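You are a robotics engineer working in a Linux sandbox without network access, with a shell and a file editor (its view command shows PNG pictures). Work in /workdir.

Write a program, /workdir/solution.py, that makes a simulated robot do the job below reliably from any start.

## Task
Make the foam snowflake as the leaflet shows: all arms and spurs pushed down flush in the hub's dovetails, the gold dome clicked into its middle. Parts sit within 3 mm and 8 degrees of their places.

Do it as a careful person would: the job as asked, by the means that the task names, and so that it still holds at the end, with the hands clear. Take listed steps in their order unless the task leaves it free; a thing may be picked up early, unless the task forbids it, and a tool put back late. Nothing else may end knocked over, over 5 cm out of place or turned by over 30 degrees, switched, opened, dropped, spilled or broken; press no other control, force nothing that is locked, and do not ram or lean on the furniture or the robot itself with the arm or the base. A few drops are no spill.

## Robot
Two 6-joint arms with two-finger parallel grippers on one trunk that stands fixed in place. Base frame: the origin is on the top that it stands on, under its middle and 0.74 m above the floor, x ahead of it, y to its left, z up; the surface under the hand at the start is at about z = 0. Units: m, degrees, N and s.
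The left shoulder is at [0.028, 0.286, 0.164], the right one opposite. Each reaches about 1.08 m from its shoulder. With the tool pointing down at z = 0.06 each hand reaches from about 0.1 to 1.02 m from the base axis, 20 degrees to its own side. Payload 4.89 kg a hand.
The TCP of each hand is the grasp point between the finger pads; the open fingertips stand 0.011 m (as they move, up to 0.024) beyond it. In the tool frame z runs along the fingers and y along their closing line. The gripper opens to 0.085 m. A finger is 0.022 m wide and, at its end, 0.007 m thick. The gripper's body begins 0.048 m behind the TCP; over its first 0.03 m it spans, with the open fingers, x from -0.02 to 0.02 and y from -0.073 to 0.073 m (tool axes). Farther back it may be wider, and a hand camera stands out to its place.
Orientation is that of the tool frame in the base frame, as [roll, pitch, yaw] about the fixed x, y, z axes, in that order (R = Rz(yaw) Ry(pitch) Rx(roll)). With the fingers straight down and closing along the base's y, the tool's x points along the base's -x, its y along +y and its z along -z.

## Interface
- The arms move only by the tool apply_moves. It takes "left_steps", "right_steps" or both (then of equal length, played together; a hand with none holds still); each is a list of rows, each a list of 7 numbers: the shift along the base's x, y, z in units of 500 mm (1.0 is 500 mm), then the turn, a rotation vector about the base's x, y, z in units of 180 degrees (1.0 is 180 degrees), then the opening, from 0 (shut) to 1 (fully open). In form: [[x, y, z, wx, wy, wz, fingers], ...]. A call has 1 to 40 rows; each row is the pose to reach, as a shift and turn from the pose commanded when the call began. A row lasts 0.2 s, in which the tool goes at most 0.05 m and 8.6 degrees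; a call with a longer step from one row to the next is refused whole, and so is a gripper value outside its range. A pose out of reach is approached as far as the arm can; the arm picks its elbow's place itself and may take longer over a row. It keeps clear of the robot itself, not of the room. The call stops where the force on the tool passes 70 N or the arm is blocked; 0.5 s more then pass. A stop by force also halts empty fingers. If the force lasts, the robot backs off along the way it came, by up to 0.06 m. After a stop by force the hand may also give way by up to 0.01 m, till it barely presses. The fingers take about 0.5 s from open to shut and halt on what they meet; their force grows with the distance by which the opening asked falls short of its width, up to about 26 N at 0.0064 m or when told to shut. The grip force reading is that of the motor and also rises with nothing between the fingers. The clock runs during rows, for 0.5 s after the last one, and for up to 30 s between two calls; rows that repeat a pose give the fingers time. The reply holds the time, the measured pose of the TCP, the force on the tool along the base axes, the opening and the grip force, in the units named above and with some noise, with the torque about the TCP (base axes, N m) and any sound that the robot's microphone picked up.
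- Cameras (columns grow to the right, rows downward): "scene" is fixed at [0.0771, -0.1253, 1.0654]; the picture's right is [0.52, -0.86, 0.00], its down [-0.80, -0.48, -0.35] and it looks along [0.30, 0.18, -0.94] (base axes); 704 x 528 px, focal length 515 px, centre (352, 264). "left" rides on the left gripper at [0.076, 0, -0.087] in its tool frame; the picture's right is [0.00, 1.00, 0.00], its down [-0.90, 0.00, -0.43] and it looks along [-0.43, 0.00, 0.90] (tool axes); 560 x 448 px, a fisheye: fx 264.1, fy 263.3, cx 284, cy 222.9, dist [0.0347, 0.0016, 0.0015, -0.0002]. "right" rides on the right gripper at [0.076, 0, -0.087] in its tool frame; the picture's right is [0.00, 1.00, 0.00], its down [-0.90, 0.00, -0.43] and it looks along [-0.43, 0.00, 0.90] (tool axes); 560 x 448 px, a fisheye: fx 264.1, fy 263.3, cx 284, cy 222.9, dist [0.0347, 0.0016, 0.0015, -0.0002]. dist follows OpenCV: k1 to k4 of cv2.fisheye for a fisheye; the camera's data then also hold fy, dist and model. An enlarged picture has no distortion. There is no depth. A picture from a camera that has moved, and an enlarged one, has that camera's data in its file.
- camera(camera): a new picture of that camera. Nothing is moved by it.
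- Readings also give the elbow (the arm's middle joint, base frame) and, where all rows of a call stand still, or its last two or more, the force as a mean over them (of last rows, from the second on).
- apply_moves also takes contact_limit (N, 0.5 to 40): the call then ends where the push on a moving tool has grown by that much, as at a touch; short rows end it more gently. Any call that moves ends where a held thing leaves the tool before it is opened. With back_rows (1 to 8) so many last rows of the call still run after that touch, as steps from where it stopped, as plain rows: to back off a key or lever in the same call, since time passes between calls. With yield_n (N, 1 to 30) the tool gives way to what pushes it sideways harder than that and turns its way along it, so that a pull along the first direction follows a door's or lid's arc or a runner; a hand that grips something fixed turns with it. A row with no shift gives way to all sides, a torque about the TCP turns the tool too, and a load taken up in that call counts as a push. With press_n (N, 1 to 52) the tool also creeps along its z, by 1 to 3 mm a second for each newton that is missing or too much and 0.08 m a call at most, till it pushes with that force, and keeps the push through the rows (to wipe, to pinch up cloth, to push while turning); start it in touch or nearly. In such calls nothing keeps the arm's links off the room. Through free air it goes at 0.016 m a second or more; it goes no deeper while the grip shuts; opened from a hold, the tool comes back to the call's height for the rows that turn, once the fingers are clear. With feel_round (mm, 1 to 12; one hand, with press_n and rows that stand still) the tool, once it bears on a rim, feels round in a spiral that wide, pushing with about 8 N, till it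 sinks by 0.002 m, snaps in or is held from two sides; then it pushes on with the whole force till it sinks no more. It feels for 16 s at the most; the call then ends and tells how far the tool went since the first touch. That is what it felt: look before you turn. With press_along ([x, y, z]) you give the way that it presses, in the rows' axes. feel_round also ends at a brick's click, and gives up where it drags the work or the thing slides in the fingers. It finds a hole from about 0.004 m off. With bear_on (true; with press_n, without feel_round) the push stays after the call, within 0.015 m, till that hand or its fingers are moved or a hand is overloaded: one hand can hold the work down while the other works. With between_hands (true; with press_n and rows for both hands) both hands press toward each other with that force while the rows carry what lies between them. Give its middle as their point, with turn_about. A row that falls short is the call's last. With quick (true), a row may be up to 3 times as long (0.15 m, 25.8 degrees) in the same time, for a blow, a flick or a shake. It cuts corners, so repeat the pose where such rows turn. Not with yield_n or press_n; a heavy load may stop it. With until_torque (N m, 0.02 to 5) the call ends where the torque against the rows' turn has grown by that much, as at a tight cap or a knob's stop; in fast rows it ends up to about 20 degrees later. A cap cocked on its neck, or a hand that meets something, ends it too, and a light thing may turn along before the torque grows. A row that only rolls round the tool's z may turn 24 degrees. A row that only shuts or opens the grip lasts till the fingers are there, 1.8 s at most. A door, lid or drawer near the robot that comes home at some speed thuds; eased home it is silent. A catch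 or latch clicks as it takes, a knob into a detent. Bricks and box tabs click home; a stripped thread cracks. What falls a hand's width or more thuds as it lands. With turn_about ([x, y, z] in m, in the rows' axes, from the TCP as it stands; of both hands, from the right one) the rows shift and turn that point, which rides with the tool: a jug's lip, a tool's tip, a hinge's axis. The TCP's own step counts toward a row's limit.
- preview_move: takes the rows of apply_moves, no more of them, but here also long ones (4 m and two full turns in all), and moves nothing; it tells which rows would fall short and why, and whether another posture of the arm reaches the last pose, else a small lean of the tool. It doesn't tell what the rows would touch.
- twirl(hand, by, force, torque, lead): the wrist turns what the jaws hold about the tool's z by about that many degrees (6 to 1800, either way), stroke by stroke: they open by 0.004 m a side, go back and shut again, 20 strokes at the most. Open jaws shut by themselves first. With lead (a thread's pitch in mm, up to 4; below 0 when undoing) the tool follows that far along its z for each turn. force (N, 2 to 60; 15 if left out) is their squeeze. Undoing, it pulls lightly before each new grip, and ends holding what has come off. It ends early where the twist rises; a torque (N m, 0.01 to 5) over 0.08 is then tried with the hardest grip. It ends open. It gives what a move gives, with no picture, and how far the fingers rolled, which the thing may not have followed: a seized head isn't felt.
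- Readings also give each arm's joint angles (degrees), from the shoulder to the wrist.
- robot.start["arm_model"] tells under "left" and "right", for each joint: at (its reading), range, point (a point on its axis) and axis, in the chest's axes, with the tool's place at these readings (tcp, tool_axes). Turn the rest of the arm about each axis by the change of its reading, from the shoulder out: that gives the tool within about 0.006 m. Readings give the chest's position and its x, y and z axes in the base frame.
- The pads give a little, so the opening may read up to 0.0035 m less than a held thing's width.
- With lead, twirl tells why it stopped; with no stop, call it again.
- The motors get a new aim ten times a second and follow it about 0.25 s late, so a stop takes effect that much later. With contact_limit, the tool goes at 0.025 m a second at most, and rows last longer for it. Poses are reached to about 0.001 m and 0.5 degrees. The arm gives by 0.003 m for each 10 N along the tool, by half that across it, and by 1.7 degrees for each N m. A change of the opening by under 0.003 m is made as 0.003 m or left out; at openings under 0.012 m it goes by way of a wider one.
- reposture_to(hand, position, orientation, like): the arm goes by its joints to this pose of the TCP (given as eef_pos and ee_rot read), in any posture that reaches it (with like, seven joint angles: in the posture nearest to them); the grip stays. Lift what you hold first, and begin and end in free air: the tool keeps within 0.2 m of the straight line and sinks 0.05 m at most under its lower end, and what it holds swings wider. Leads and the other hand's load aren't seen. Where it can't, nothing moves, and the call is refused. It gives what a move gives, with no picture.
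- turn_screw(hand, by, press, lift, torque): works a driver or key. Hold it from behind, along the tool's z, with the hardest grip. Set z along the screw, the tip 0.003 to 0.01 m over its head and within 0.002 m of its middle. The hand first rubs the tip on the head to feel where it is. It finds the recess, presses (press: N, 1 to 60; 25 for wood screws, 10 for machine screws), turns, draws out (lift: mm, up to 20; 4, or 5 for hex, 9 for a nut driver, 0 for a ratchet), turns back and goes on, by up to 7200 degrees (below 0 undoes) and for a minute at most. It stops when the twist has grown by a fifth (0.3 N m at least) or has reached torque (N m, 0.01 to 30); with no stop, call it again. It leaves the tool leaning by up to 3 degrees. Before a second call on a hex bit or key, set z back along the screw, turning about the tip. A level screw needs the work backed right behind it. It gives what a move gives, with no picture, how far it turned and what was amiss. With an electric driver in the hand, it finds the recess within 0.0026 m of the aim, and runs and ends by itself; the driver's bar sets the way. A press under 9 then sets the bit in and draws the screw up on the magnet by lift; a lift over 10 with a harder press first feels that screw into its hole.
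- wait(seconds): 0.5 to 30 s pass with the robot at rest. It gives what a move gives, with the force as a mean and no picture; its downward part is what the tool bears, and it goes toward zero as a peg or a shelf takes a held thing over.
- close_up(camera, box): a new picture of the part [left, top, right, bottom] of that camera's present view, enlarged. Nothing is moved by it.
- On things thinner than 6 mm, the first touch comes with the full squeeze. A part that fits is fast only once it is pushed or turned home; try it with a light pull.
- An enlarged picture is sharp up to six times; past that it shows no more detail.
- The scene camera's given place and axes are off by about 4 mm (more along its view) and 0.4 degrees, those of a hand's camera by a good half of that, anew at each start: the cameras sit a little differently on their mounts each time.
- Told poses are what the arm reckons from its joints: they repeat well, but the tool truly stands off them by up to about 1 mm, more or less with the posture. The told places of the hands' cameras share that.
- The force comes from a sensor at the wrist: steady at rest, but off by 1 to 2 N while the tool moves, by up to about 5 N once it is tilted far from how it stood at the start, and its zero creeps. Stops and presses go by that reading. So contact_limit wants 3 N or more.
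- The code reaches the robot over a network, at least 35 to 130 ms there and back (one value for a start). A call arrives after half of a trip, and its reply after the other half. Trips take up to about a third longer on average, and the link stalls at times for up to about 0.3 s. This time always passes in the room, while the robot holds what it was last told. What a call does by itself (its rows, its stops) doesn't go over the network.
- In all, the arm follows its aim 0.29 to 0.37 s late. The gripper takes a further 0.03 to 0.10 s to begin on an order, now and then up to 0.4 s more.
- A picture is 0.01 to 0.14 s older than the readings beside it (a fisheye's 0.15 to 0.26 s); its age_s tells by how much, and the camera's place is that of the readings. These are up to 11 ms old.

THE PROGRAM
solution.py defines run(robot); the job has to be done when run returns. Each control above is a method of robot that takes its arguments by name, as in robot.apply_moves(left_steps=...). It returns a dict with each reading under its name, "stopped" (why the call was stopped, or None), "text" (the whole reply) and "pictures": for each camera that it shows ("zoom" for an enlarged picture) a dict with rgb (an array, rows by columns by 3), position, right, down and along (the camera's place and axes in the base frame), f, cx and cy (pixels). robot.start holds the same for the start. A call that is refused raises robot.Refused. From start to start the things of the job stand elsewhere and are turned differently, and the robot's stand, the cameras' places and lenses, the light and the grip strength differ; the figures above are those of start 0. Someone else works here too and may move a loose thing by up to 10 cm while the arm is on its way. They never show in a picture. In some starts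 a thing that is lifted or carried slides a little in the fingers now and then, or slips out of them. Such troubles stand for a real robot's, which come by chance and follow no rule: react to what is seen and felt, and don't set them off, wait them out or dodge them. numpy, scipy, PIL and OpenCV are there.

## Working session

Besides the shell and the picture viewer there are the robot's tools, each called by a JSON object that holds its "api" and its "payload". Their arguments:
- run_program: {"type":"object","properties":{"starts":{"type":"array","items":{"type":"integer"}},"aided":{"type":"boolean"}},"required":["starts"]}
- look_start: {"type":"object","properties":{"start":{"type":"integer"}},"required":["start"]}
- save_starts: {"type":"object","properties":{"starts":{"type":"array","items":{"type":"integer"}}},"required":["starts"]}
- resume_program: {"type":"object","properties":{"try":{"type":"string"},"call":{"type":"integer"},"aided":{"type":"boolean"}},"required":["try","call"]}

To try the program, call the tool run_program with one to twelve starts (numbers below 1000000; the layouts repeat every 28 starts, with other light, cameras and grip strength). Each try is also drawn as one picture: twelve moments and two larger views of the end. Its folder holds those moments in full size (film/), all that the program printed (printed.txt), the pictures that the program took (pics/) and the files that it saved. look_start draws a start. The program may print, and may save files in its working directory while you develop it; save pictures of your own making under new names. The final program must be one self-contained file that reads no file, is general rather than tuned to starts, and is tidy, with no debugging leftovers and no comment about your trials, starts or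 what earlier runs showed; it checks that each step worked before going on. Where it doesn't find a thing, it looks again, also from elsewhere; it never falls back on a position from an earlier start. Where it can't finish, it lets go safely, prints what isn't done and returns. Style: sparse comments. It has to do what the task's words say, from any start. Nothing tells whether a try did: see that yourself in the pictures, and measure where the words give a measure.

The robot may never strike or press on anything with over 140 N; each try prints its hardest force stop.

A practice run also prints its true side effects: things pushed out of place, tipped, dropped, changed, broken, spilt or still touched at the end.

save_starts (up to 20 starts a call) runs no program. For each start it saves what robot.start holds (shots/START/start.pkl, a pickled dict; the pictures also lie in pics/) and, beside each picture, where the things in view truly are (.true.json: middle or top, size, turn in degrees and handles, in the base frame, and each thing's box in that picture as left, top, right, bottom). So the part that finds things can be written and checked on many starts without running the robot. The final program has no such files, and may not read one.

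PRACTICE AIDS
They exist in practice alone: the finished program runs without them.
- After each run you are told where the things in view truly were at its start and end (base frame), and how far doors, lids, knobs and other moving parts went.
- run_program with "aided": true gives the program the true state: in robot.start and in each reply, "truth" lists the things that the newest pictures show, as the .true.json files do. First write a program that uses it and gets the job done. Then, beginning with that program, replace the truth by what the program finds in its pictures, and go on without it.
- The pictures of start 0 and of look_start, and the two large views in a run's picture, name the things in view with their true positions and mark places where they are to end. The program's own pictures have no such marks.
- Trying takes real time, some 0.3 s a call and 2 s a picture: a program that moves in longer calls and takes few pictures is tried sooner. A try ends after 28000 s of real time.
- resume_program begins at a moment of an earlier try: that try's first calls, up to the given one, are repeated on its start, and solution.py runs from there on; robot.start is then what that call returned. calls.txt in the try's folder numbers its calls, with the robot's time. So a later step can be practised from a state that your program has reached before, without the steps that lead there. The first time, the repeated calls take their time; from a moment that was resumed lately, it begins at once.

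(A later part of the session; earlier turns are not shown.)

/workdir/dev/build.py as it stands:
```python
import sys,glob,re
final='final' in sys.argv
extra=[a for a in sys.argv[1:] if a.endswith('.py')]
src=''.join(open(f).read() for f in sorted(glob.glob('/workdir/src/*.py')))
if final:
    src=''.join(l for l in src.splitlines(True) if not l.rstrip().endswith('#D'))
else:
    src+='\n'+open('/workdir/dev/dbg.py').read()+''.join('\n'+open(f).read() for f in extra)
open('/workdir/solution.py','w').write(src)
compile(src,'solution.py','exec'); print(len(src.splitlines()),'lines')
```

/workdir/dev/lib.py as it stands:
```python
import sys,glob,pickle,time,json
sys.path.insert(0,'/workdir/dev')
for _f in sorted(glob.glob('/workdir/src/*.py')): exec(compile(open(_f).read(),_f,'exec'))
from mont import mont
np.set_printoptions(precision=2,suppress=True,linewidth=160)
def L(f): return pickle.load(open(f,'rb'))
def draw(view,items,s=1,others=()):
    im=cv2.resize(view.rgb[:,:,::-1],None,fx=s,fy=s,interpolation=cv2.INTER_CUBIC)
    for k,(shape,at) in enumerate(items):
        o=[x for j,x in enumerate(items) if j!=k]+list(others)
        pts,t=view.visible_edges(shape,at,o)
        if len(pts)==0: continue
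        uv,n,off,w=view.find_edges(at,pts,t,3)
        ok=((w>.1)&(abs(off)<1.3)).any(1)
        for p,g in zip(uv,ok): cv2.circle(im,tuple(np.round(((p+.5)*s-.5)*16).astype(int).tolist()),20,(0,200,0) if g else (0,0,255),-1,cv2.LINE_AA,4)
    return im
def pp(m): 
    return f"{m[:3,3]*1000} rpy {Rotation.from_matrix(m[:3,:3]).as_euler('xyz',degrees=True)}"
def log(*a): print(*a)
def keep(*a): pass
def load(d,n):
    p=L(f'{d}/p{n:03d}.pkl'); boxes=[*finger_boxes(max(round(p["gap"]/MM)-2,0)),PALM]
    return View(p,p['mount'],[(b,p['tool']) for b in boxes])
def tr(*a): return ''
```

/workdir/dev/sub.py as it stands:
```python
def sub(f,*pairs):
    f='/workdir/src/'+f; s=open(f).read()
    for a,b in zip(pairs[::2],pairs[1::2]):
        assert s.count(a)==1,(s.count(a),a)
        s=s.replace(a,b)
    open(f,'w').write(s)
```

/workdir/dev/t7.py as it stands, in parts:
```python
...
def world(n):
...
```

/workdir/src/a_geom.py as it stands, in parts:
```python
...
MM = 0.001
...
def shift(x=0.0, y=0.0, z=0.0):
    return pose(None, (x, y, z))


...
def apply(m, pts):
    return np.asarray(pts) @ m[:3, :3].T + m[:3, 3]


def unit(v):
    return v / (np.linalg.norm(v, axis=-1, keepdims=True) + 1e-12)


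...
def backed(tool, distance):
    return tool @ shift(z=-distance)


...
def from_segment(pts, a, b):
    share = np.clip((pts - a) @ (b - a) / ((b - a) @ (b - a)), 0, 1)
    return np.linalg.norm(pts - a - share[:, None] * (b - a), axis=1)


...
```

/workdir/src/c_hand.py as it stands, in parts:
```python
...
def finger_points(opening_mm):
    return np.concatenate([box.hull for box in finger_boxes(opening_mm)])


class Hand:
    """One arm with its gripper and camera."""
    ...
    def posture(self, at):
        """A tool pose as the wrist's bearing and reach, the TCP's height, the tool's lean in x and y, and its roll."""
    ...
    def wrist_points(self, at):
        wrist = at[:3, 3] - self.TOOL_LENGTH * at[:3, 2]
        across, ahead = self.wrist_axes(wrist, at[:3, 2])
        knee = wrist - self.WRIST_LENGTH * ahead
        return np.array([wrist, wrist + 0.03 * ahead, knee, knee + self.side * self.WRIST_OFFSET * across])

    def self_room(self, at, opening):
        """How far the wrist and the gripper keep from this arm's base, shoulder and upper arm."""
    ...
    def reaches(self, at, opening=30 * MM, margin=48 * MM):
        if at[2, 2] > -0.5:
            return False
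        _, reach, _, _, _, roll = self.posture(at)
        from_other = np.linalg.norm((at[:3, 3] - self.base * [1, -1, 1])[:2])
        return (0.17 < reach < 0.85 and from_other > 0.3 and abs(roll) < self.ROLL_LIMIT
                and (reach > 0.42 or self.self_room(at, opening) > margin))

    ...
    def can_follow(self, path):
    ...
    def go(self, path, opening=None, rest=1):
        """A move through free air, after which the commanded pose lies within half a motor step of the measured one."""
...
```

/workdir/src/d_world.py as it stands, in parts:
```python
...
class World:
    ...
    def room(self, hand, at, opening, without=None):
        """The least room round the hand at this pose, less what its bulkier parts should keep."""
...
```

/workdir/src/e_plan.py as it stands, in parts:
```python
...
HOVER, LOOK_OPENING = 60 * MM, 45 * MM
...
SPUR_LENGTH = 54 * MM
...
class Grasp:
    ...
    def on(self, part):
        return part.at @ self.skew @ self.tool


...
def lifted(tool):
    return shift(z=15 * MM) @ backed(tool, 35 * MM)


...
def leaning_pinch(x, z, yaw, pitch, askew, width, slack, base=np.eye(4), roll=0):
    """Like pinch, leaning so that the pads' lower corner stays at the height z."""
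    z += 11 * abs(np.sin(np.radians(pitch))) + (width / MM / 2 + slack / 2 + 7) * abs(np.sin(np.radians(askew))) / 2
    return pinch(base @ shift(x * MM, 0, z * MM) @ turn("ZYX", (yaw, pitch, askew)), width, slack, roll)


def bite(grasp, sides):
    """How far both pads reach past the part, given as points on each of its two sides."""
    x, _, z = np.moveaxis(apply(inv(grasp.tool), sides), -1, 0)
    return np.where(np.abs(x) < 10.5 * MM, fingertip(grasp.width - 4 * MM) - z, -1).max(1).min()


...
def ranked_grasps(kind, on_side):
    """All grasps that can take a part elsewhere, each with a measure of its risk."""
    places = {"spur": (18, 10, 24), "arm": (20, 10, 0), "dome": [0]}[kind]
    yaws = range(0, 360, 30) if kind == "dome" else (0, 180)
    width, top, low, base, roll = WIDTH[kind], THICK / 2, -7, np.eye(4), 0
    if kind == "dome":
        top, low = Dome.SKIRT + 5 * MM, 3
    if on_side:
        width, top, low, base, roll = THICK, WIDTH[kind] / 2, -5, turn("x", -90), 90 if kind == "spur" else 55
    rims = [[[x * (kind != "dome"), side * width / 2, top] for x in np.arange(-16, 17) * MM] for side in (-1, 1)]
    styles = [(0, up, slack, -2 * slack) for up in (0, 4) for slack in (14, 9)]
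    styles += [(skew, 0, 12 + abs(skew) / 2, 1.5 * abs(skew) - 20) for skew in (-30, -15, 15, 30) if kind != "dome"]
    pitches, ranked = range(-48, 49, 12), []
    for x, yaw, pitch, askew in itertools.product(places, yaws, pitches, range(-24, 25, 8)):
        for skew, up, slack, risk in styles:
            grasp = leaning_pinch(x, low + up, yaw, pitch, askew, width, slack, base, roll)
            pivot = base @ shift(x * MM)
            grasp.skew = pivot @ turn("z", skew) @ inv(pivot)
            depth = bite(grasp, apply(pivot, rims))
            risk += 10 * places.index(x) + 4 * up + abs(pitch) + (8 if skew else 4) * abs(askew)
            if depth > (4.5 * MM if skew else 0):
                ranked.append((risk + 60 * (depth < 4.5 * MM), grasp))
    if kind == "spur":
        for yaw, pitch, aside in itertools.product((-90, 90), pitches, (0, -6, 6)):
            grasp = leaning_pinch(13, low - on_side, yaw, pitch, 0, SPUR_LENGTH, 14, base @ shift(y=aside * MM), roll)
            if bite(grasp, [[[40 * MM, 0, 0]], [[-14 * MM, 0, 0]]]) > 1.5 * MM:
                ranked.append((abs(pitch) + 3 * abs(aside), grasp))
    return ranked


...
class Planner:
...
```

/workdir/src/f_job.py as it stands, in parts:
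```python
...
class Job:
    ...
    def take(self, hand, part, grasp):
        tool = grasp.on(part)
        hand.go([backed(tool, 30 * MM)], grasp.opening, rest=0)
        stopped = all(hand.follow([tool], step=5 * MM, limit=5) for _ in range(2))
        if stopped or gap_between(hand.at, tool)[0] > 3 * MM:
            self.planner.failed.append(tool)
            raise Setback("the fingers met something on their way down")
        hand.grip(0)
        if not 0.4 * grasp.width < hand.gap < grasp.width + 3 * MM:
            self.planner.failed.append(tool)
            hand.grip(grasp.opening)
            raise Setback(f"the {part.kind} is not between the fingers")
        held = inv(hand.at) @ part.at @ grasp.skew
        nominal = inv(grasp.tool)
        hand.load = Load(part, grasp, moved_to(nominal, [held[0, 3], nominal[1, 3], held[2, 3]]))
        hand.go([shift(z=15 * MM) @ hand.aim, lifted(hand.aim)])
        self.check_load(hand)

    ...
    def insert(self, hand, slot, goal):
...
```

```bash
cd /workdir; cat > dev/t18.py <<'E'
from t7 import *
W=world(25); H=[Hand(None,s,{s+"_ee_rot":[180,0,180],s+"_eef_pos":[.4,0,.3]}) for s in('left','right')]; P=Planner(W,H); h=H[0]
part=min(W.loose,key=lambda p:np.linalg.norm(p.middle-[.176,.407,.022]))
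arm=min(W.loose,key=lambda p:np.linalg.norm(p.middle-[.24,.401,.022]))
def detail(self, at, opening):
        wrist, _, knee, forearm_end = self.wrist_points(at)
        out = unit(forearm_end - knee)
        top = self.base + [0, 0, self.SHOULDER_HEIGHT]
        shoulder = top - self.WRIST_OFFSET * out
        span = np.linalg.norm(knee - shoulder)
        cos = np.clip((self.UPPER_ARM ** 2 + span ** 2 - self.FOREARM ** 2) / (2 * span * self.UPPER_ARM), -1, 1)
        upper_arm = cos * (knee - shoulder) + np.sqrt(1 - cos ** 2) * np.cross(knee - shoulder, self.side * out)
        capsules = [(top - [0, 0, 0.1], top + [0, 0, 0.02], 0.06), (shoulder - 0.024 * out, top, 0.06),
                    (shoulder, shoulder + self.UPPER_ARM * unit(upper_arm), 0.052)]
        thick = np.r_[np.linspace(forearm_end + 0.013 * out, knee - 0.1 * (wrist - knee), 6),
                      np.linspace(knee, wrist, 4), apply(at, np.linspace([0, 0, -0.26], [0, 0, -0.095], 6))]
        tp=np.r_[finger_points(round(opening / MM))[::3], [[0.083, 0, -0.095]]]
        thin = apply(at, tp)
        r=[]
        for i,(a,b,radius) in enumerate(capsules):
            d=from_segment(thick,a,b)-.04-radius; r.append((d.min(),i,'thick',d.argmin()))
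            d=from_segment(thin,a,b)-radius; r.append((d.min(),i,'thin',tp[d.argmin()]*1000))
        return min(r,key=lambda x:x[0])
for rm in (0,1):
  if rm: W.loose.remove(arm)
  print('arm removed',rm); R=[]
  for yaw,pitch,aside,z in itertools.product((-90,90),range(-60,61,6),(-9,-6,-3,0,3,6,9),(-7,-9)):
    g=leaning_pinch(13,z,yaw,pitch,0,SPUR_LENGTH,14,shift(y=aside*MM),0)
    b=bite(g,[[[40*MM,0,0]],[[-14*MM,0,0]]])
    t=g.on(part); wide=max(g.opening,LOOK_OPENING)
    if b>0 and h.reaches(t,wide,46*MM) and W.room(h,t,g.width,part)>.5*MM and all(W.room(h,backed(t,k),g.opening)>.5*MM for k in (0,.012,.025,HOVER)):
        R.append((h.self_room(t,wide),yaw,pitch,aside,z,'bite %.1f room %.1f roll %.0f'%(b*1000,1000*min(W.room(h,backed(t,k),g.opening) for k in (0,.012,.025)),np.degrees(h.posture(t)[5])),detail(h,t,wide)[1:]))
  for r in sorted(R,key=lambda r:-r[0])[:22]: print('%.1f'%(r[0]*1000),*r[1:])
E
python dev/t18.py
```

```text
arm removed 0
56.5 90 -36 -3 -9 bite 0.3 room 4.4 roll -160 (0, 'thin', array([-11.  , -37.5 ,  16.98]))
56.2 -90 54 0 -9 bite 0.1 room 3.5 roll 12 (0, 'thin', array([11.  , 41.  , 16.98]))
55.4 -90 48 0 -9 bite 0.6 room 3.8 roll 14 (0, 'thin', array([11.  , 41.  , 16.98]))
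55.2 90 -30 -6 -9 bite 0.0 room 4.6 roll -157 (1, 'thick', np.int64(15))
54.3 90 -42 0 -9 bite 1.2 room 3.1 roll -163 (0, 'thin', array([-11.  , -37.5 ,  16.98]))
54.3 -90 60 3 -9 bite 2.3 room 0.8 roll 10 (0, 'thin', array([11.  , 41.  , 16.98]))
53.8 -90 60 3 -7 bite 1.3 room 2.8 roll 10 (0, 'thin', array([11.  , 41.  , 16.98]))
53.7 90 -36 0 -9 bite 2.1 room 4.4 roll -160 (0, 'thin', array([-11.  , -37.5 ,  16.98]))
53.3 -90 54 3 -9 bite 2.5 room 3.5 roll 12 (0, 'thin', array([11.  , 41.  , 16.98]))
53.1 90 -36 0 -7 bite 0.4 room 6.4 roll -160 (0, 'thin', array([-11.  , -37.5 ,  16.98]))
52.8 -90 54 3 -7 bite 1.3 room 5.5 roll 12 (0, 'thin', array([11.  , 41.  , 16.98]))
52.5 -90 48 3 -9 bite 2.8 room 3.8 roll 15 (0, 'thin', array([11.  , 41.  , 16.98]))
52.0 -90 48 3 -7 bite 1.4 room 5.8 roll 15 (0, 'thin', array([11.  , 41.  , 16.98]))
52.0 90 -30 -3 -9 bite 1.5 room 4.6 roll -156 (1, 'thick', np.int64(15))
51.4 90 -42 3 -9 bite 3.2 room 4.1 roll -163 (0, 'thin', array([-11.  , -37.5 ,  16.98]))
51.4 -90 60 6 -9 bite 4.9 room 0.8 roll 10 (0, 'thin', array([11.  , 41.  , 16.98]))
50.9 -90 60 6 -7 bite 3.9 room 2.8 roll 10 (0, 'thin', array([11.  , 41.  , 16.98]))
50.9 90 -36 3 -9 bite 3.8 room 4.4 roll -160 (0, 'thin', array([-11.  , -37.5 ,  16.98]))
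50.8 90 -42 3 -7 bite 1.7 room 5.7 roll -163 (0, 'thin', array([-11.  , -37.5 ,  16.98]))
50.6 -90 42 0 -9 bite 1.2 room 4.1 roll 17 (1, 'thin', array([ 83.,   0., -95.]))
50.5 -90 54 6 -9 bite 4.9 room 3.5 roll 12 (0, 'thin', array([11.  , 41.  , 16.98]))
50.3 90 -36 3 -7 bite 2.2 room 6.4 roll -160 (0, 'thin', array([-11.  , -37.5 ,  16.98]))
arm removed 1
56.5 90 -36 -3 -9 bite 0.3 room 4.4 roll -160 (0, 'thin', array([-11.  , -37.5 ,  16.98]))
56.2 -90 54 0 -9 bite 0.1 room 3.5 roll 12 (0, 'thin', array([11.  , 41.  , 16.98]))
55.4 -90 48 0 -9 bite 0.6 room 3.8 roll 14 (0, 'thin', array([11.  , 41.  , 16.98]))
55.2 90 -30 -6 -9 bite 0.0 room 4.6 roll -157 (1, 'thick', np.int64(15))
54.3 90 -42 0 -9 bite 1.2 room 3.1 roll -163 (0, 'thin', array([-11.  , -37.5 ,  16.98]))
54.3 -90 60 3 -9 bite 2.3 room 3.1 roll 10 (0, 'thin', array([11.  , 41.  , 16.98]))
53.8 -90 60 3 -7 bite 1.3 room 5.1 roll 10 (0, 'thin', array([11.  , 41.  , 16.98]))
53.7 90 -36 0 -9 bite 2.1 room 4.4 roll -160 (0, 'thin', array([-11.  , -37.5 ,  16.98]))
53.3 -90 54 3 -9 bite 2.5 room 3.5 roll 12 (0, 'thin', array([11.  , 41.  , 16.98]))
53.1 90 -36 0 -7 bite 0.4 room 6.4 roll -160 (0, 'thin', array([-11.  , -37.5 ,  16.98]))
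52.8 -90 54 3 -7 bite 1.3 room 5.5 roll 12 (0, 'thin', array([11.  , 41.  , 16.98]))
52.5 -90 48 3 -9 bite 2.8 room 3.8 roll 15 (0, 'thin', array([11.  , 41.  , 16.98]))
52.0 -90 48 3 -7 bite 1.4 room 5.8 roll 15 (0, 'thin', array([11.  , 41.  , 16.98]))
52.0 90 -30 -3 -9 bite 1.5 room 4.6 roll -156 (1, 'thick', np.int64(15))
51.4 90 -42 3 -9 bite 3.2 room 4.1 roll -163 (0, 'thin', array([-11.  , -37.5 ,  16.98]))
51.4 -90 60 6 -9 bite 4.9 room 3.1 roll 10 (0, 'thin', array([11.  , 41.  , 16.98]))
50.9 -90 60 6 -7 bite 3.9 room 5.1 roll 10 (0, 'thin', array([11.  , 41.  , 16.98]))
50.9 90 -36 3 -9 bite 3.8 room 4.4 roll -160 (0, 'thin', array([-11.  , -37.5 ,  16.98]))
50.8 90 -42 3 -7 bite 1.7 room 5.7 roll -163 (0, 'thin', array([-11.  , -37.5 ,  16.98]))
50.6 -90 42 0 -9 bite 1.2 room 4.1 roll 17 (1, 'thin', array([ 83.,   0., -95.]))
50.5 -90 54 6 -9 bite 4.9 room 3.5 roll 12 (0, 'thin', array([11.  , 41.  , 16.98]))
50.3 90 -36 3 -7 bite 2.2 room 6.4 roll -160 (0, 'thin', array([-11.  , -37.5 ,  16.98]))
```

```bash
cd /workdir; cat > /tmp/e3.py <<'E'
import sys; sys.path.insert(0,'/workdir/dev')
from sub import sub
sub('e_plan.py',
"""        for yaw, pitch, aside in itertools.product((-90, 90), pitches, (0, -6, 6)):
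            grasp = leaning_pinch(13, low - on_side, yaw, pitch, 0, SPUR_LENGTH, 14, base @ shift(y=aside * MM), roll)
            if bite(grasp, [[[40 * MM, 0, 0]], [[-14 * MM, 0, 0]]]) > 1.5 * MM:
                ranked.append((abs(pitch) + 3 * abs(aside), grasp))
""","""        for yaw, pitch, aside, deeper in itertools.product((-90, 90), range(-54, 55, 6), range(-6, 7, 3), (0, 2)):
            frame = base @ shift(y=aside * MM)
            grasp = leaning_pinch(13, low - on_side - deeper, yaw, pitch, 0, SPUR_LENGTH, 14, frame, roll)
            if bite(grasp, [[[40 * MM, 0, 0]], [[-14 * MM, 0, 0]]]) > 1.5 * MM:
                ranked.append((abs(pitch) + 3 * abs(aside) + 5 * deeper, grasp))
""",
"""    pitches, ranked = range(-48, 49, 12), []
    for x, yaw, pitch, askew in itertools.product(places, yaws, pitches, range(-24, 25, 8)):
""","""    ranked = []
    for x, yaw, pitch, askew in itertools.product(places, yaws, range(-48, 49, 12), range(-24, 25, 8)):
""")
sub('f_job.py',
"""        hand.go([shift(z=15 * MM) @ hand.aim, lifted(hand.aim)])
""","""        way_out = [shift(z=15 * MM) @ hand.aim, lifted(hand.aim)]
        hand.go(way_out if hand.can_follow(way_out) else [backed(hand.aim, HOVER)])
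""")
E
python /tmp/e3.py; python dev/t17.py | head -30; python dev/t7.py; python dev/build.py
```

```text
arm removed 0
w54 lean 30 roll -156 skew 0 [183.54 407.79  38.83] [-0.5  -0.05 -0.87] room [45.02 40.12 40.8  52.35] False
w54 lean 30 roll -156 skew 0 [186.52 408.11  36.83] [-0.5  -0.05 -0.87] room [48.8  44.12 44.85 56.28] False
w54 lean 36 roll -160 skew 0 [185.39 407.99  38.58] [-0.58 -0.06 -0.81] room [50.26 46.78 55.74 69.82] True
w54 lean 30 roll -155 skew 0 [180.56 407.48  38.83] [-0.5  -0.05 -0.87] room [41.83 37.55 37.54 49.  ] False
w54 lean 36 roll -160 skew 0 [188.37 408.3   36.58] [-0.58 -0.06 -0.81] room [53.7  50.06 59.66 73.65] True
w54 lean 30 roll -156 skew 0 [189.51 408.42  36.83] [-0.5  -0.05 -0.87] room [51.98 46.76 48.1  59.61] True
w54 lean 30 roll -156 skew 0 [183.54 407.79  36.83] [-0.5  -0.05 -0.87] room [45.62 41.53 41.6  52.95] False
w54 lean 42 roll 17 skew 0 [187.1  408.17  38.09] [-0.67 -0.07 -0.74] room [47.51 48.04 70.03 84.15] False
w54 lean 42 roll -163 skew 0 [187.1  408.17  38.09] [-0.67 -0.07 -0.74] room [50.83 47.58 69.29 83.9 ] False
w54 lean 36 roll -159 skew 0 [182.4  407.67  38.58] [-0.58 -0.06 -0.81] room [47.42 43.84 52.56 66.57] False
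w54 lean 36 roll -160 skew 0 [185.39 407.99  36.58] [-0.58 -0.06 -0.81] room [50.87 47.13 56.49 70.41] True
w54 lean 30 roll -155 skew 0 [180.56 407.48  36.83] [-0.5  -0.05 -0.87] room [42.44 38.45 38.37 49.62] False
w54 lean 42 roll 17 skew 0 [184.11 407.85  38.09] [-0.67 -0.07 -0.74] room [44.42 45.11 67.05 81.56] False
w54 lean 42 roll -163 skew 0 [184.11 407.85  38.09] [-0.67 -0.07 -0.74] room [47.98 44.64 66.17 81.36] False
w54 lean 42 roll 17 skew 0 [187.1  408.17  36.09] [-0.67 -0.07 -0.74] room [47.53 48.32 70.03 85.33] False
w54 lean 42 roll -163 skew 0 [187.1  408.17  36.09] [-0.67 -0.07 -0.74] room [51.41 47.9  69.65 85.11] False
w54 lean 36 roll -159 skew 0 [182.4  407.67  36.58] [-0.58 -0.06 -0.81] room [48.04 44.2  53.33 67.18] True
w54 lean 48 roll 15 skew 0 [185.67 408.02  37.33] [-0.74 -0.08 -0.67] room [49.13 46.02 70.74 89.2 ] True
w54 lean 42 roll 17 skew 0 [184.11 407.85  36.09] [-0.67 -0.07 -0.74] room [44.43 45.25 67.05 82.75] False
w54 lean 48 roll 15 skew 0 [188.66 408.33  35.33] [-0.74 -0.08 -0.67] room [52.54 49.25 73.72 92.18] True
w54 lean 42 roll -163 skew 0 [184.11 407.85  36.09] [-0.67 -0.07 -0.74] room [48.57 44.97 66.66 82.59] False
w54 lean 54 roll 12 skew 0 [187.06 408.16  36.34] [-0.8  -0.08 -0.59] room [49.95 47.02 74.19 94.29] True
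w54 lean 48 roll 15 skew 0 [185.67 408.02  35.33] [-0.74 -0.08 -0.67] room [49.7  46.32 70.74 89.2 ] True
arm removed 1
w54 lean 30 roll -156 skew 0 [183.54 407.79  38.83] [-0.5  -0.05 -0.87] room [45.02 40.12 40.8  52.35] False
w54 lean 30 roll -156 skew 0 [186.52 408.11  36.83] [-0.5  -0.05 -0.87] room [48.8  44.12 44.85 56.28] False
w54 lean 36 roll -160 skew 0 [185.39 407.99  38.58] [-0.58 -0.06 -0.81] room [50.26 46.78 55.74 69.82] True
w54 lean 30 roll -155 skew 0 [180.56 407.48  38.83] [-0.5  -0.05 -0.87] room [41.83 37.55 37.54 49.  ] False
w54 lean 36 roll -160 skew 0 [188.37 408.3   36.58] [-0.58 -0.06 -0.81] room [53.7  50.06 59.66 73.65] True
0 16 2.0s rrrll[l spur [0.19 0.33] t0 lean24 roll0 w16 sk0]lrrll[l arm [0.28 0.37] t0 lean0 roll0 w18 sk0]l[r arm [ 0.26 -0.3 ] t0 lean12 roll0 w18 sk0]rr
1 16 2.0s rllrl[l spur [0.3  0.46] t0 lean12 roll0 w16 sk0]lllrl[l arm [0.26 0.31] t0 lean12 roll0 w18 sk0]l[l arm [0.21 0.43] t24 lean44 roll0 w18 sk0]lr
2 16 4.1s rrllr[l spur [0.19 0.4 ] t90 lean49 roll90 w20 sk30][l spur [0.26 0.39] t90 lean25 roll22 w54 sk0]llrr[r arm [ 0.21 -0.26] t13 lean6 roll0 w18 sk0]r[l arm [0.2  0.17] t10 lean2 roll0 w18 sk0]l[l arm [0.3  0.48] t0 lean12 roll0 w18 sk0]lr
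3 16 3.7s rrrrl[r spur [ 0.18 -0.19] t0 lean12 roll0 w16 sk0]rrrll[l arm [0.19 0.34] t9 lean26 roll0 w18 sk0]l[r arm [ 0.28 -0.36] t0 lean24 roll0 w18 sk0]rr
4 16 1.5s rrrllllrl[l arm [0.26 0.35] t0 lean12 roll0 w18 sk0]l[l arm [0.51 0.35] t0 lean0 roll0 w18 sk0]l[r arm [ 0.2  -0.28] t16 lean27 roll0 w18 sk0]rr
5 16 1.8s lrrrrrrrll[l arm [0.21 0.16] t24 lean28 roll0 w18 sk0]l[r arm [ 0.19 -0.31] t9 lean39 roll0 w18 sk15]rr
6 16 2.3s rrllr[r spur [ 0.2  -0.12] t0 lean24 roll0 w16 sk0]rllrl[l arm [0.25 0.3 ] t0 lean12 roll0 w18 sk0]l[r arm [ 0.2  -0.27] t10 lean10 roll0 w18 sk0]rr
7 16 1.5s rlllrlllrrr[l arm [0.23 0.36] t0 lean24 roll0 w18 sk0]lr
8 16 1.7s rrlll[l arm [0.25 0.09] t0 lean0 roll0 w18 sk0][r spur [ 0.18 -0.22] t0 lean12 roll0 w16 sk0]rlllrr[l arm [0.29 0.46] t0 lean12 roll0 w18 sk0]lr
9 16 3.2s rlllr[r spur [ 0.2 -0.3] t90 lean25 roll22 w54 sk0]rrrr[l arm [0.17 0.26] t0 lean24 roll0 w18 sk0]l[l arm [0.48 0.32] t0 lean0 roll0 w18 sk0]l[l arm [0.29 0.36] t0 lean12 roll0 w18 sk0]lr
10 16 2.3s rrl[l spur [0.32 0.16] t0 lean0 roll0 w54 sk0]l[r spur [ 0.15 -0.22] t17 lean19 roll0 w54 sk0]r[r spur [ 0.2  -0.31] t0 lean36 roll0 w16 sk0]rlllrr[l arm [0.22 0.36] t0 lean36 roll0 w18 sk0]lr
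11 16 3.1s llrll[l spur [0.21 0.12] t0 lean20 roll0 w16 sk0]lllrr[r arm [ 0.25 -0.42] t0 lean12 roll0 w18 sk0]r[l arm [0.22 0.37] t0 lean48 roll0 w18 sk0]lr
12 16 1.7s llrr[r spur [ 0.15 -0.22] t13 lean8 roll0 w16 sk0]r[l spur [0.29 0.36] t0 lean12 roll0 w16 sk0]lrrrr[l arm [0.12 0.17] t0 lean0 roll0 w18 sk0]l[l arm [0.19 0.35] t0 lean48 roll0 w18 sk0]lr
13 16 1.0s rrrlllrrrll[l arm [0.17 0.28] t0 lean12 roll0 w18 sk0]lr
14 16 3.2s rrrrl[r spur [ 0.19 -0.01] t90 lean0 roll90 w20 sk0][r spur [ 0.26 -0.21] t90 lean25 roll158 w54 sk0]rrrrl[l arm [0.2  0.19] t12 lean8 roll0 w18 sk0]l[l arm [0.26 0.38] t0 lean14 roll0 w18 sk0]lr
15 16 1.6s llrr[r spur [ 0.18 -0.26] t0 lean24 roll0 w16 sk0]r[l spur [0.18 0.29] t0 lean36 roll0 w16 sk0]lllrrr[l arm [0.22 0.42] t0 lean48 roll0 w18 sk0]lr
16 16 6.1s rrrr[l spur [0.2  0.08] t90 lean0 roll90 w20 sk0][l spur [0.17 0.3 ] t0 lean36 roll0 w16 sk0]l[l spur [0.4  0.26] t90 lean25 roll22 w54 sk0]lllrr[r arm [ 0.29 -0.33] t0 lean0 roll0 w18 sk0]r[l arm [0.28 0.42] t0 lean8 roll0 w18 sk0]lr
17 16 5.3s rrrrl[l spur [0.2  0.09] t90 lean25 roll22 w54 sk0]lllrl[l arm [0.19 0.29] t10 lean16 roll0 w18 sk0]l[r arm [ 0.24 -0.29] t0 lean12 roll0 w18 sk0]rr
18 16 5.0s rrllr[l spur [0.2  0.03] t90 lean24 roll90 w20 sk0][l spur [0.26 0.17] t90 lean25 roll22 w54 sk0]lrrl[l arm [0.18 0.25] t9 lean17 roll0 w18 sk0]l[l arm [0.25 0.34] t0 lean12 roll0 w18 sk0]l[r arm [ 0.26 -0.31] t0 lean12 roll0 w18 sk0]rr
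19 16 1.5s rrrll[l spur [0.19 0.26] t0 lean24 roll0 w16 sk0]llllrr[r arm [ 0.2 -0.3] t16 lean38 roll0 w18 sk0]rr
20 16 2.8s rllll[r spur [ 0.15 -0.24] t0 lean20 roll0 w16 sk0]rrrlll[r arm [ 0.22 -0.34] t0 lean48 roll0 w18 sk0]rr
21 16 3.5s rllr[r spur [ 0.19 -0.24] t90 lean25 roll158 w54 sk0]r[l spur [0.21 0.34] t21 lean37 roll0 w54 sk0]lllrrr[l arm [0.19 0.23] t14 lean28 roll0 w18 sk0]lr
22 16 1.5s rrrllllrrll[r arm [ 0.17 -0.28] t0 lean24 roll0 w18 sk0]rr
23 16 2.0s rrlll[l spur [0.21 0.36] t0 lean24 roll0 w16 sk0]lllrlr[r arm [ 0.26 -0.33] t0 lean12 roll0 w18 sk0]rr
24 16 1.6s rrrrl[l spur [0.17 0.21] t0 lean12 roll0 w16 sk0]lllrlr[r arm [ 0.26 -0.32] t0 lean12 roll0 w18 sk0]rr
25 16 2.6s llrl[l arm [0.2  0.08] t0 lean0 roll0 w18 sk0][l spur [0.15 0.25] t0 lean24 roll0 w16 sk0]l[l spur [0.18 0.41] t0 lean36 roll0 w54 sk0]lllrr[r arm [ 0.2  -0.21] t0 lean12 roll0 w18 sk0]r[l arm [0.24 0.4 ] t0 lean36 roll0 w18 sk0]lr
26 16 1.5s rrl[l spur [0.33 0.08] t0 lean0 roll0 w54 sk0]l[r spur [ 0.2 -0.2] t17 lean7 roll0 w16 sk0]r[r spur [ 0.19 -0.27] t0 lean12 roll0 w16 sk0]rrrrlllr
27 16 5.4s llll[l spur [0.18 0.35] t0 lean24 roll0 w16 sk0]l[r spur [ 0.2  -0.27] t90 lean29 roll90 w20 sk0][r spur [ 0.26 -0.25] t90 lean25 roll22 w54 sk0]rrrrlllr
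1649 lines
```

{"api": "run_program", "payload": {"starts": [221,249,100,111,103,122,133,138], "aided": true}}

```text
start 221: the program ran to its end; ended at 716 s after 499 calls; force stops 0; side effects: none; picture: runs/026_start221/film.png
truly, at the start (base frame, m): snowflake arm middle [0.239, 0.401, 0.022], turned 91.0 degrees; snowflake spur middle [0.176, 0.407, 0.022], turned 96.0 degrees; snowflake arm middle [0.204, -0.212, 0.022], turned 3.0 degrees; snowflake spur middle [0.128, -0.062, 0.01], turned 121.0 degrees; snowflake arm middle [0.36, 0.471, 0.022], turned 74.0 degrees; snowflake spur middle [0.15, 0.251, 0.01], turned -119.0 degrees; snowflake arm middle [0.199, 0.085, 0.022], turned -169.0 degrees; snowflake spur middle [0.433, 0.128, 0.022], turned -59.0 degrees; snowflake arm middle [0.418, 0.259, 0.022], turned -15.0 degrees; snowflake spur middle [0.245, 0.253, 0.022], turned 34.0 degrees; snowflake arm middle [0.442, -0.214, 0.022], turned -151.0 degrees; snowflake spur middle [0.322, -0.183, 0.022], turned -152.0 degrees; centre dome middle [0.483, -0.124, 0.028], turned 88.0 degrees; snowflake leaflet middle [0.586, 0.13, 0.145], turned -90.0 degrees; snowflake kit board middle [0.429, 0.13, 0.012], turned -90.0 degrees; snowflake hub middle [0.327, 0.13, 0.022], turned -90.0 degrees
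truly, at the end (base frame, m): snowflake arm middle [0.247, 0.084, 0.022], turned -150.0 degrees; snowflake spur middle [0.258, 0.13, 0.022], turned -180.0 degrees; snowflake arm middle [0.327, 0.222, 0.022], turned 90.0 degrees; snowflake spur middle [0.293, 0.189, 0.022], turned 120.0 degrees; snowflake arm middle [0.408, 0.176, 0.022], turned 30.0 degrees; snowflake spur middle [0.361, 0.19, 0.022], turned 60.0 degrees; snowflake arm middle [0.248, 0.176, 0.022], turned 150.0 degrees; snowflake spur middle [0.362, 0.07, 0.022], turned -60.0 degrees; snowflake arm middle [0.407, 0.084, 0.022], turned -30.0 degrees; snowflake spur middle [0.293, 0.07, 0.022], turned -120.0 degrees; snowflake arm middle [0.328, 0.038, 0.022], turned -90.0 degrees; snowflake spur middle [0.397, 0.13, 0.022], turned 0.0 degrees; centre dome middle [0.327, 0.13, 0.038], turned 118.0 degrees
Looking again: the spur is not between the fingers.
Looking again: stopped in row 10 (left hand): the held thing left the tool; the commanded pose is now the measured one.
The snowflake is complete.

start 249: the program ran to its end; ended at 642 s after 422 calls; force stops 0; side effects: none; picture: runs/026_start249/film.png
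truly, at the start (base frame, m): snowflake arm middle [0.24, 0.401, 0.022], turned 91.0 degrees; snowflake spur middle [0.176, 0.407, 0.022], turned 96.0 degrees; snowflake arm middle [0.204, -0.212, 0.022], turned 3.0 degrees; snowflake spur middle [0.128, -0.062, 0.01], turned 121.0 degrees; snowflake arm middle [0.36, 0.471, 0.022], turned 74.0 degrees; snowflake spur middle [0.15, 0.251, 0.01], turned -119.0 degrees; snowflake arm middle [0.199, 0.085, 0.022], turned -169.0 degrees; snowflake spur middle [0.433, 0.128, 0.022], turned -59.0 degrees; snowflake arm middle [0.418, 0.259, 0.022], turned -15.0 degrees; snowflake spur middle [0.245, 0.253, 0.022], turned 33.0 degrees; snowflake arm middle [0.442, -0.214, 0.022], turned -151.0 degrees; snowflake spur middle [0.322, -0.183, 0.022], turned -152.0 degrees; centre dome middle [0.483, -0.124, 0.028], turned 88.0 degrees; snowflake leaflet middle [0.586, 0.13, 0.145], turned -90.0 degrees; snowflake kit board middle [0.429, 0.13, 0.012], turned -90.0 degrees; snowflake hub middle [0.327, 0.13, 0.022], turned -90.0 degrees
truly, at the end (base frame, m): snowflake arm middle [0.248, 0.084, 0.022], turned -150.0 degrees; snowflake spur middle [0.258, 0.131, 0.022], turned 180.0 degrees; snowflake arm middle [0.328, 0.222, 0.022], turned 90.0 degrees; snowflake spur middle [0.292, 0.19, 0.022], turned 121.0 degrees; snowflake arm middle [0.408, 0.176, 0.022], turned 30.0 degrees; snowflake spur middle [0.362, 0.19, 0.022], turned 60.0 degrees; snowflake arm middle [0.247, 0.176, 0.022], turned 150.0 degrees; snowflake spur middle [0.292, 0.07, 0.022], turned -120.0 degrees; snowflake arm middle [0.408, 0.084, 0.022], turned -30.0 degrees; snowflake spur middle [0.396, 0.13, 0.022], turned 0.0 degrees; snowflake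 arm middle [0.327, 0.037, 0.022], turned -90.0 degrees; snowflake spur middle [0.362, 0.07, 0.022], turned -60.0 degrees; centre dome middle [0.327, 0.13, 0.038], turned 118.0 degrees
The snowflake is complete.

start 100: the program ran to its end; ended at 609 s after 422 calls; force stops 0; side effects: none; picture: runs/026_start100/film.png
truly, at the start (base frame, m): snowflake arm middle [0.285, 0.415, 0.022], turned 90.0 degrees; snowflake spur middle [0.277, -0.05, 0.022], turned 118.0 degrees; snowflake arm middle [0.288, -0.329, 0.022], turned 163.0 degrees; snowflake spur middle [0.196, 0.075, 0.008], turned -112.0 degrees; snowflake arm middle [0.275, 0.209, 0.022], turned 28.0 degrees; snowflake spur middle [0.498, 0.264, 0.022], turned 168.0 degrees; snowflake arm middle [0.197, -0.149, 0.017], turned 54.0 degrees; snowflake spur middle [0.306, -0.124, 0.022], turned 171.0 degrees; snowflake arm middle [0.502, 0.415, 0.022], turned 68.0 degrees; snowflake spur middle [0.173, 0.3, 0.01], turned -117.0 degrees; snowflake arm middle [0.451, -0.225, 0.022], turned -15.0 degrees; snowflake spur middle [0.4, -0.073, 0.022], turned 156.0 degrees; centre dome middle [0.533, -0.309, 0.028], turned -26.0 degrees; snowflake leaflet middle [0.636, 0.03, 0.145], turned -90.0 degrees; snowflake kit board middle [0.479, 0.03, 0.012], turned -90.0 degrees; snowflake hub middle [0.377, 0.03, 0.022], turned -90.0 degrees
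truly, at the end (base frame, m): snowflake arm middle [0.377, 0.122, 0.022], turned 90.0 degrees; snowflake spur middle [0.342, 0.09, 0.022], turned 121.0 degrees; snowflake arm middle [0.377, -0.063, 0.022], turned -90.0 degrees; snowflake spur middle [0.342, -0.03, 0.022], turned -122.0 degrees; snowflake arm middle [0.297, -0.016, 0.022], turned -150.0 degrees; snowflake spur middle [0.446, 0.03, 0.022], turned 0.0 degrees; snowflake arm middle [0.297, 0.077, 0.022], turned 150.0 degrees; snowflake spur middle [0.411, 0.09, 0.022], turned 61.0 degrees; snowflake arm middle [0.457, 0.076, 0.022], turned 30.0 degrees; snowflake spur middle [0.411, -0.03, 0.022], turned -60.0 degrees; snowflake arm middle [0.457, -0.016, 0.022], turned -30.0 degrees; snowflake spur middle [0.308, 0.03, 0.022], turned -180.0 degrees; centre dome middle [0.377, 0.03, 0.038], turned 3.0 degrees
The snowflake is complete.

start 111: the program ran to its end; ended at 586 s after 401 calls; force stops 0; side effects: none; picture: runs/026_start111/film.png
truly, at the start (base frame, m): snowflake arm middle [0.308, 0.262, 0.022], turned 90.0 degrees; snowflake spur middle [0.472, 0.266, 0.022], turned -30.0 degrees; snowflake arm middle [0.323, -0.063, 0.022], turned 177.0 degrees; snowflake spur middle [0.202, -0.274, 0.011], turned -126.0 degrees; snowflake arm middle [0.367, 0.381, 0.022], turned 85.0 degrees; snowflake spur middle [0.178, 0.354, 0.01], turned 177.0 degrees; snowflake arm middle [0.351, -0.265, 0.022], turned -81.0 degrees; snowflake spur middle [0.223, 0.197, 0.022], turned -172.0 degrees; snowflake arm middle [0.452, 0.381, 0.022], turned 93.0 degrees; snowflake spur middle [0.292, 0.063, 0.022], turned -80.0 degrees; snowflake arm middle [0.181, -0.141, 0.01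], turned -60.0 degrees; snowflake spur middle [0.474, -0.309, 0.022], turned -180.0 degrees; centre dome middle [0.546, -0.231, 0.028], turned 75.0 degrees; snowflake leaflet middle [0.636, 0.08, 0.145], turned -90.0 degrees; snowflake kit board middle [0.479, 0.08, 0.012], turned -90.0 degrees; snowflake hub middle [0.377, 0.08, 0.022], turned -90.0 degrees
truly, at the end (base frame, m): snowflake arm middle [0.377, 0.173, 0.022], turned 90.0 degrees; snowflake spur middle [0.447, 0.08, 0.022], turned 0.0 degrees; snowflake arm middle [0.297, 0.126, 0.022], turned 150.0 degrees; snowflake spur middle [0.343, 0.14, 0.022], turned 120.0 degrees; snowflake arm middle [0.458, 0.126, 0.022], turned 30.0 degrees; snowflake spur middle [0.412, 0.14, 0.022], turned 60.0 degrees; snowflake arm middle [0.457, 0.034, 0.022], turned -30.0 degrees; snowflake spur middle [0.308, 0.08, 0.022], turned 180.0 degrees; snowflake arm middle [0.297, 0.034, 0.022], turned -150.0 degrees; snowflake spur middle [0.412, 0.02, 0.022], turned -60.0 degrees; snowflake arm middle [0.377, -0.013, 0.022], turned -90.0 degrees; snowflake spur middle [0.342, 0.019, 0.022], turned -120.0 degrees; centre dome middle [0.377, 0.08, 0.038], turned 106.0 degrees
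The snowflake is complete.

start 103: the program ran to its end; ended at 522 s after 374 calls; force stops 0; side effects: none; picture: runs/026_start103/film.png
truly, at the start (base frame, m): snowflake arm middle [0.277, 0.083, 0.022], turned 178.0 degrees; snowflake spur middle [0.221, -0.001, 0.022], turned -74.0 degrees; snowflake arm middle [0.301, -0.211, 0.022], turned 151.0 degrees; snowflake spur middle [0.428, -0.152, 0.022], turned -23.0 degrees; snowflake arm middle [0.367, 0.281, 0.022], turned 85.0 degrees; snowflake spur middle [0.189, 0.257, 0.01], turned -110.0 degrees; snowflake arm middle [0.196, -0.301, 0.016], turned 85.0 degrees; snowflake spur middle [0.188, -0.149, 0.01], turned -180.0 degrees; snowflake arm middle [0.461, 0.095, 0.022], turned 22.0 degrees; snowflake spur middle [0.305, 0.372, 0.022], turned 11.0 degrees; snowflake arm middle [0.412, -0.377, 0.022], turned -19.0 degrees; snowflake spur middle [0.413, -0.293, 0.022], turned -19.0 degrees; centre dome middle [0.538, -0.283, 0.028], turned -28.0 degrees; snowflake leaflet middle [0.636, -0.02, 0.145], turned -90.0 degrees; snowflake kit board middle [0.479, -0.02, 0.012], turned -90.0 degrees; snowflake hub middle [0.377, -0.02, 0.022], turned -90.0 degrees
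truly, at the end (base frame, m): snowflake arm middle [0.297, -0.067, 0.022], turned -150.0 degrees; snowflake spur middle [0.342, -0.08, 0.022], turned -120.0 degrees; snowflake arm middle [0.297, 0.027, 0.022], turned 150.0 degrees; snowflake spur middle [0.446, -0.02, 0.022], turned 0.0 degrees; snowflake arm middle [0.377, 0.073, 0.022], turned 90.0 degrees; snowflake spur middle [0.342, 0.04, 0.022], turned 120.0 degrees; snowflake arm middle [0.376, -0.113, 0.022], turned -90.0 degrees; snowflake spur middle [0.307, -0.02, 0.022], turned -180.0 degrees; snowflake arm middle [0.457, 0.026, 0.022], turned 30.0 degrees; snowflake spur middle [0.412, -0.08, 0.022], turned -60.0 degrees; snowflake arm middle [0.457, -0.066, 0.022], turned -30.0 degrees; snowflake spur middle [0.411, 0.04, 0.022], turned 60.0 degrees; centre dome middle [0.377, -0.02, 0.038], turned 1.0 degrees
The snowflake is complete.

start 122: the program ran to its end; ended at 628 s after 442 calls; force stops 0; side effects: none; picture: runs/026_start122/film.png
truly, at the start (base frame, m): snowflake arm middle [0.215, 0.362, 0.022], turned -63.0 degrees; snowflake spur middle [0.323, 0.159, 0.022], turned 175.0 degrees; snowflake arm middle [0.15, -0.072, 0.018], turned 131.0 degrees; snowflake spur middle [0.26, -0.026, 0.022], turned -28.0 degrees; snowflake arm middle [0.326, 0.365, 0.022], turned 121.0 degrees; snowflake spur middle [0.256, 0.189, 0.022], turned 35.0 degrees; snowflake arm middle [0.19, 0.055, 0.022], turned -92.0 degrees; snowflake spur middle [0.201, -0.311, 0.022], turned -15.0 degrees; snowflake arm middle [0.455, 0.446, 0.022], turned -174.0 degrees; snowflake spur middle [0.444, -0.039, 0.022], turned 95.0 degrees; snowflake arm middle [0.27, -0.221,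 0.022], turned 105.0 degrees; snowflake spur middle [0.151, -0.219, 0.017], turned -24.0 degrees; centre dome middle [0.517, -0.223, 0.028], turned -147.0 degrees; snowflake leaflet middle [0.586, 0.08, 0.145], turned -90.0 degrees; snowflake kit board middle [0.429, 0.08, 0.012], turned -90.0 degrees; snowflake hub middle [0.327, 0.08, 0.022], turned -90.0 degrees
truly, at the end (base frame, m): snowflake arm middle [0.407, 0.034, 0.022], turned -30.0 degrees; snowflake spur middle [0.397, 0.08, 0.022], turned 0.0 degrees; snowflake arm middle [0.247, 0.126, 0.022], turned 150.0 degrees; snowflake spur middle [0.361, 0.02, 0.022], turned -60.0 degrees; snowflake arm middle [0.327, 0.173, 0.022], turned 90.0 degrees; snowflake spur middle [0.292, 0.02, 0.022], turned -120.0 degrees; snowflake arm middle [0.327, -0.013, 0.022], turned -90.0 degrees; snowflake spur middle [0.292, 0.14, 0.022], turned 120.0 degrees; snowflake arm middle [0.408, 0.126, 0.022], turned 30.0 degrees; snowflake spur middle [0.257, 0.08, 0.022], turned 179.0 degrees; snowflake arm middle [0.247, 0.034, 0.022], turned -150.0 degrees; snowflake spur middle [0.362, 0.14, 0.022], turned 60.0 degrees; centre dome middle [0.327, 0.08, 0.038], turned -117.0 degrees
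The snowflake is complete.

start 133: the program ran to its end; ended at 596 s after 402 calls; force stops 0; side effects: none; picture: runs/026_start133/film.png
truly, at the start (base frame, m): snowflake arm middle [0.288, 0.323, 0.022], turned 79.0 degrees; snowflake spur middle [0.208, 0.343, 0.019], turned 28.0 degrees; snowflake arm middle [0.183, -0.087, 0.017], turned -10.0 degrees; snowflake spur middle [0.388, -0.107, 0.022], turned -161.0 degrees; snowflake arm middle [0.498, 0.287, 0.022], turned -38.0 degrees; snowflake spur middle [0.255, 0.004, 0.022], turned -73.0 degrees; snowflake arm middle [0.294, -0.319, 0.022], turned -129.0 degrees; snowflake spur middle [0.469, -0.116, 0.022], turned 115.0 degrees; snowflake arm middle [0.193, 0.226, 0.015], turned -93.0 degrees; snowflake spur middle [0.326, 0.246, 0.022], turned 176.0 degrees; snowflake arm middle [0.411, -0.251, 0.022], turned -123.0 degrees; snowflake spur middle [0.191, -0.243, 0.008], turned -113.0 degrees; centre dome middle [0.511, -0.22, 0.029], turned -90.0 degrees; snowflake leaflet middle [0.636, -0.02, 0.145], turned -90.0 degrees; snowflake kit board middle [0.479, -0.02, 0.012], turned -90.0 degrees; snowflake hub middle [0.377, -0.02, 0.022], turned -90.0 degrees
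truly, at the end (base frame, m): snowflake arm middle [0.457, 0.026, 0.022], turned 30.0 degrees; snowflake spur middle [0.412, -0.08, 0.022], turned -60.0 degrees; snowflake arm middle [0.298, 0.027, 0.022], turned 150.0 degrees; snowflake spur middle [0.309, -0.02, 0.022], turned -180.0 degrees; snowflake arm middle [0.297, -0.066, 0.022], turned -150.0 degrees; snowflake spur middle [0.343, -0.079, 0.022], turned -120.0 degrees; snowflake arm middle [0.458, -0.066, 0.022], turned -30.0 degrees; snowflake spur middle [0.342, 0.04, 0.022], turned 121.0 degrees; snowflake arm middle [0.377, 0.073, 0.022], turned 90.0 degrees; snowflake spur middle [0.412, 0.041, 0.022], turned 60.0 degrees; snowflake arm middle [0.378, -0.113, 0.022], turned -90.0 degrees; snowflake spur middle [0.447, -0.02, 0.022], turned 0.0 degrees; centre dome middle [0.377, -0.02, 0.038], turned -60.0 degrees
The snowflake is complete.

start 138: the program ran to its end; ended at 564 s after 397 calls; force stops 0; side effects: none; picture: runs/026_start138/film.png
truly, at the start (base frame, m): snowflake arm middle [0.276, 0.264, 0.022], turned -79.0 degrees; snowflake spur middle [0.33, 0.08, 0.022], turned 4.0 degrees; snowflake arm middle [0.3, -0.349, 0.022], turned -157.0 degrees; snowflake spur middle [0.201, -0.205, 0.017], turned -1.0 degrees; snowflake arm middle [0.367, 0.281, 0.022], turned 85.0 degrees; snowflake spur middle [0.177, 0.082, 0.01], turned -91.0 degrees; snowflake arm middle [0.189, -0.1, 0.017], turned 141.0 degrees; snowflake spur middle [0.395, -0.153, 0.022], turned 62.0 degrees; snowflake arm middle [0.454, 0.289, 0.022], turned 110.0 degrees; snowflake spur middle [0.47, -0.08, 0.022], turned 80.0 degrees; snowflake arm middle [0.447, -0.331, 0.022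], turned 96.0 degrees; snowflake spur middle [0.191, -0.273, 0.01], turned 71.0 degrees; centre dome middle [0.53, -0.344, 0.028], turned -178.0 degrees; snowflake leaflet middle [0.636, -0.02, 0.145], turned -90.0 degrees; snowflake kit board middle [0.479, -0.02, 0.012], turned -90.0 degrees; snowflake hub middle [0.377, -0.02, 0.022], turned -90.0 degrees
truly, at the end (base frame, m): snowflake arm middle [0.458, -0.067, 0.022], turned -30.0 degrees; snowflake spur middle [0.447, -0.021, 0.022], turned -1.0 degrees; snowflake arm middle [0.377, -0.113, 0.022], turned -90.0 degrees; snowflake spur middle [0.343, -0.08, 0.022], turned -120.0 degrees; snowflake arm middle [0.297, -0.067, 0.022], turned -150.0 degrees; snowflake spur middle [0.412, -0.08, 0.022], turned -60.0 degrees; snowflake arm middle [0.298, 0.026, 0.022], turned 150.0 degrees; snowflake spur middle [0.412, 0.039, 0.022], turned 60.0 degrees; snowflake arm middle [0.457, 0.026, 0.022], turned 30.0 degrees; snowflake spur middle [0.343, 0.039, 0.022], turned 120.0 degrees; snowflake arm middle [0.378, 0.072, 0.022], turned 90.0 degrees; snowflake spur middle [0.308, -0.02, 0.022], turned 180.0 degrees; centre dome middle [0.377, -0.02, 0.038], turned -149.0 degrees
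The snowflake is complete.
```

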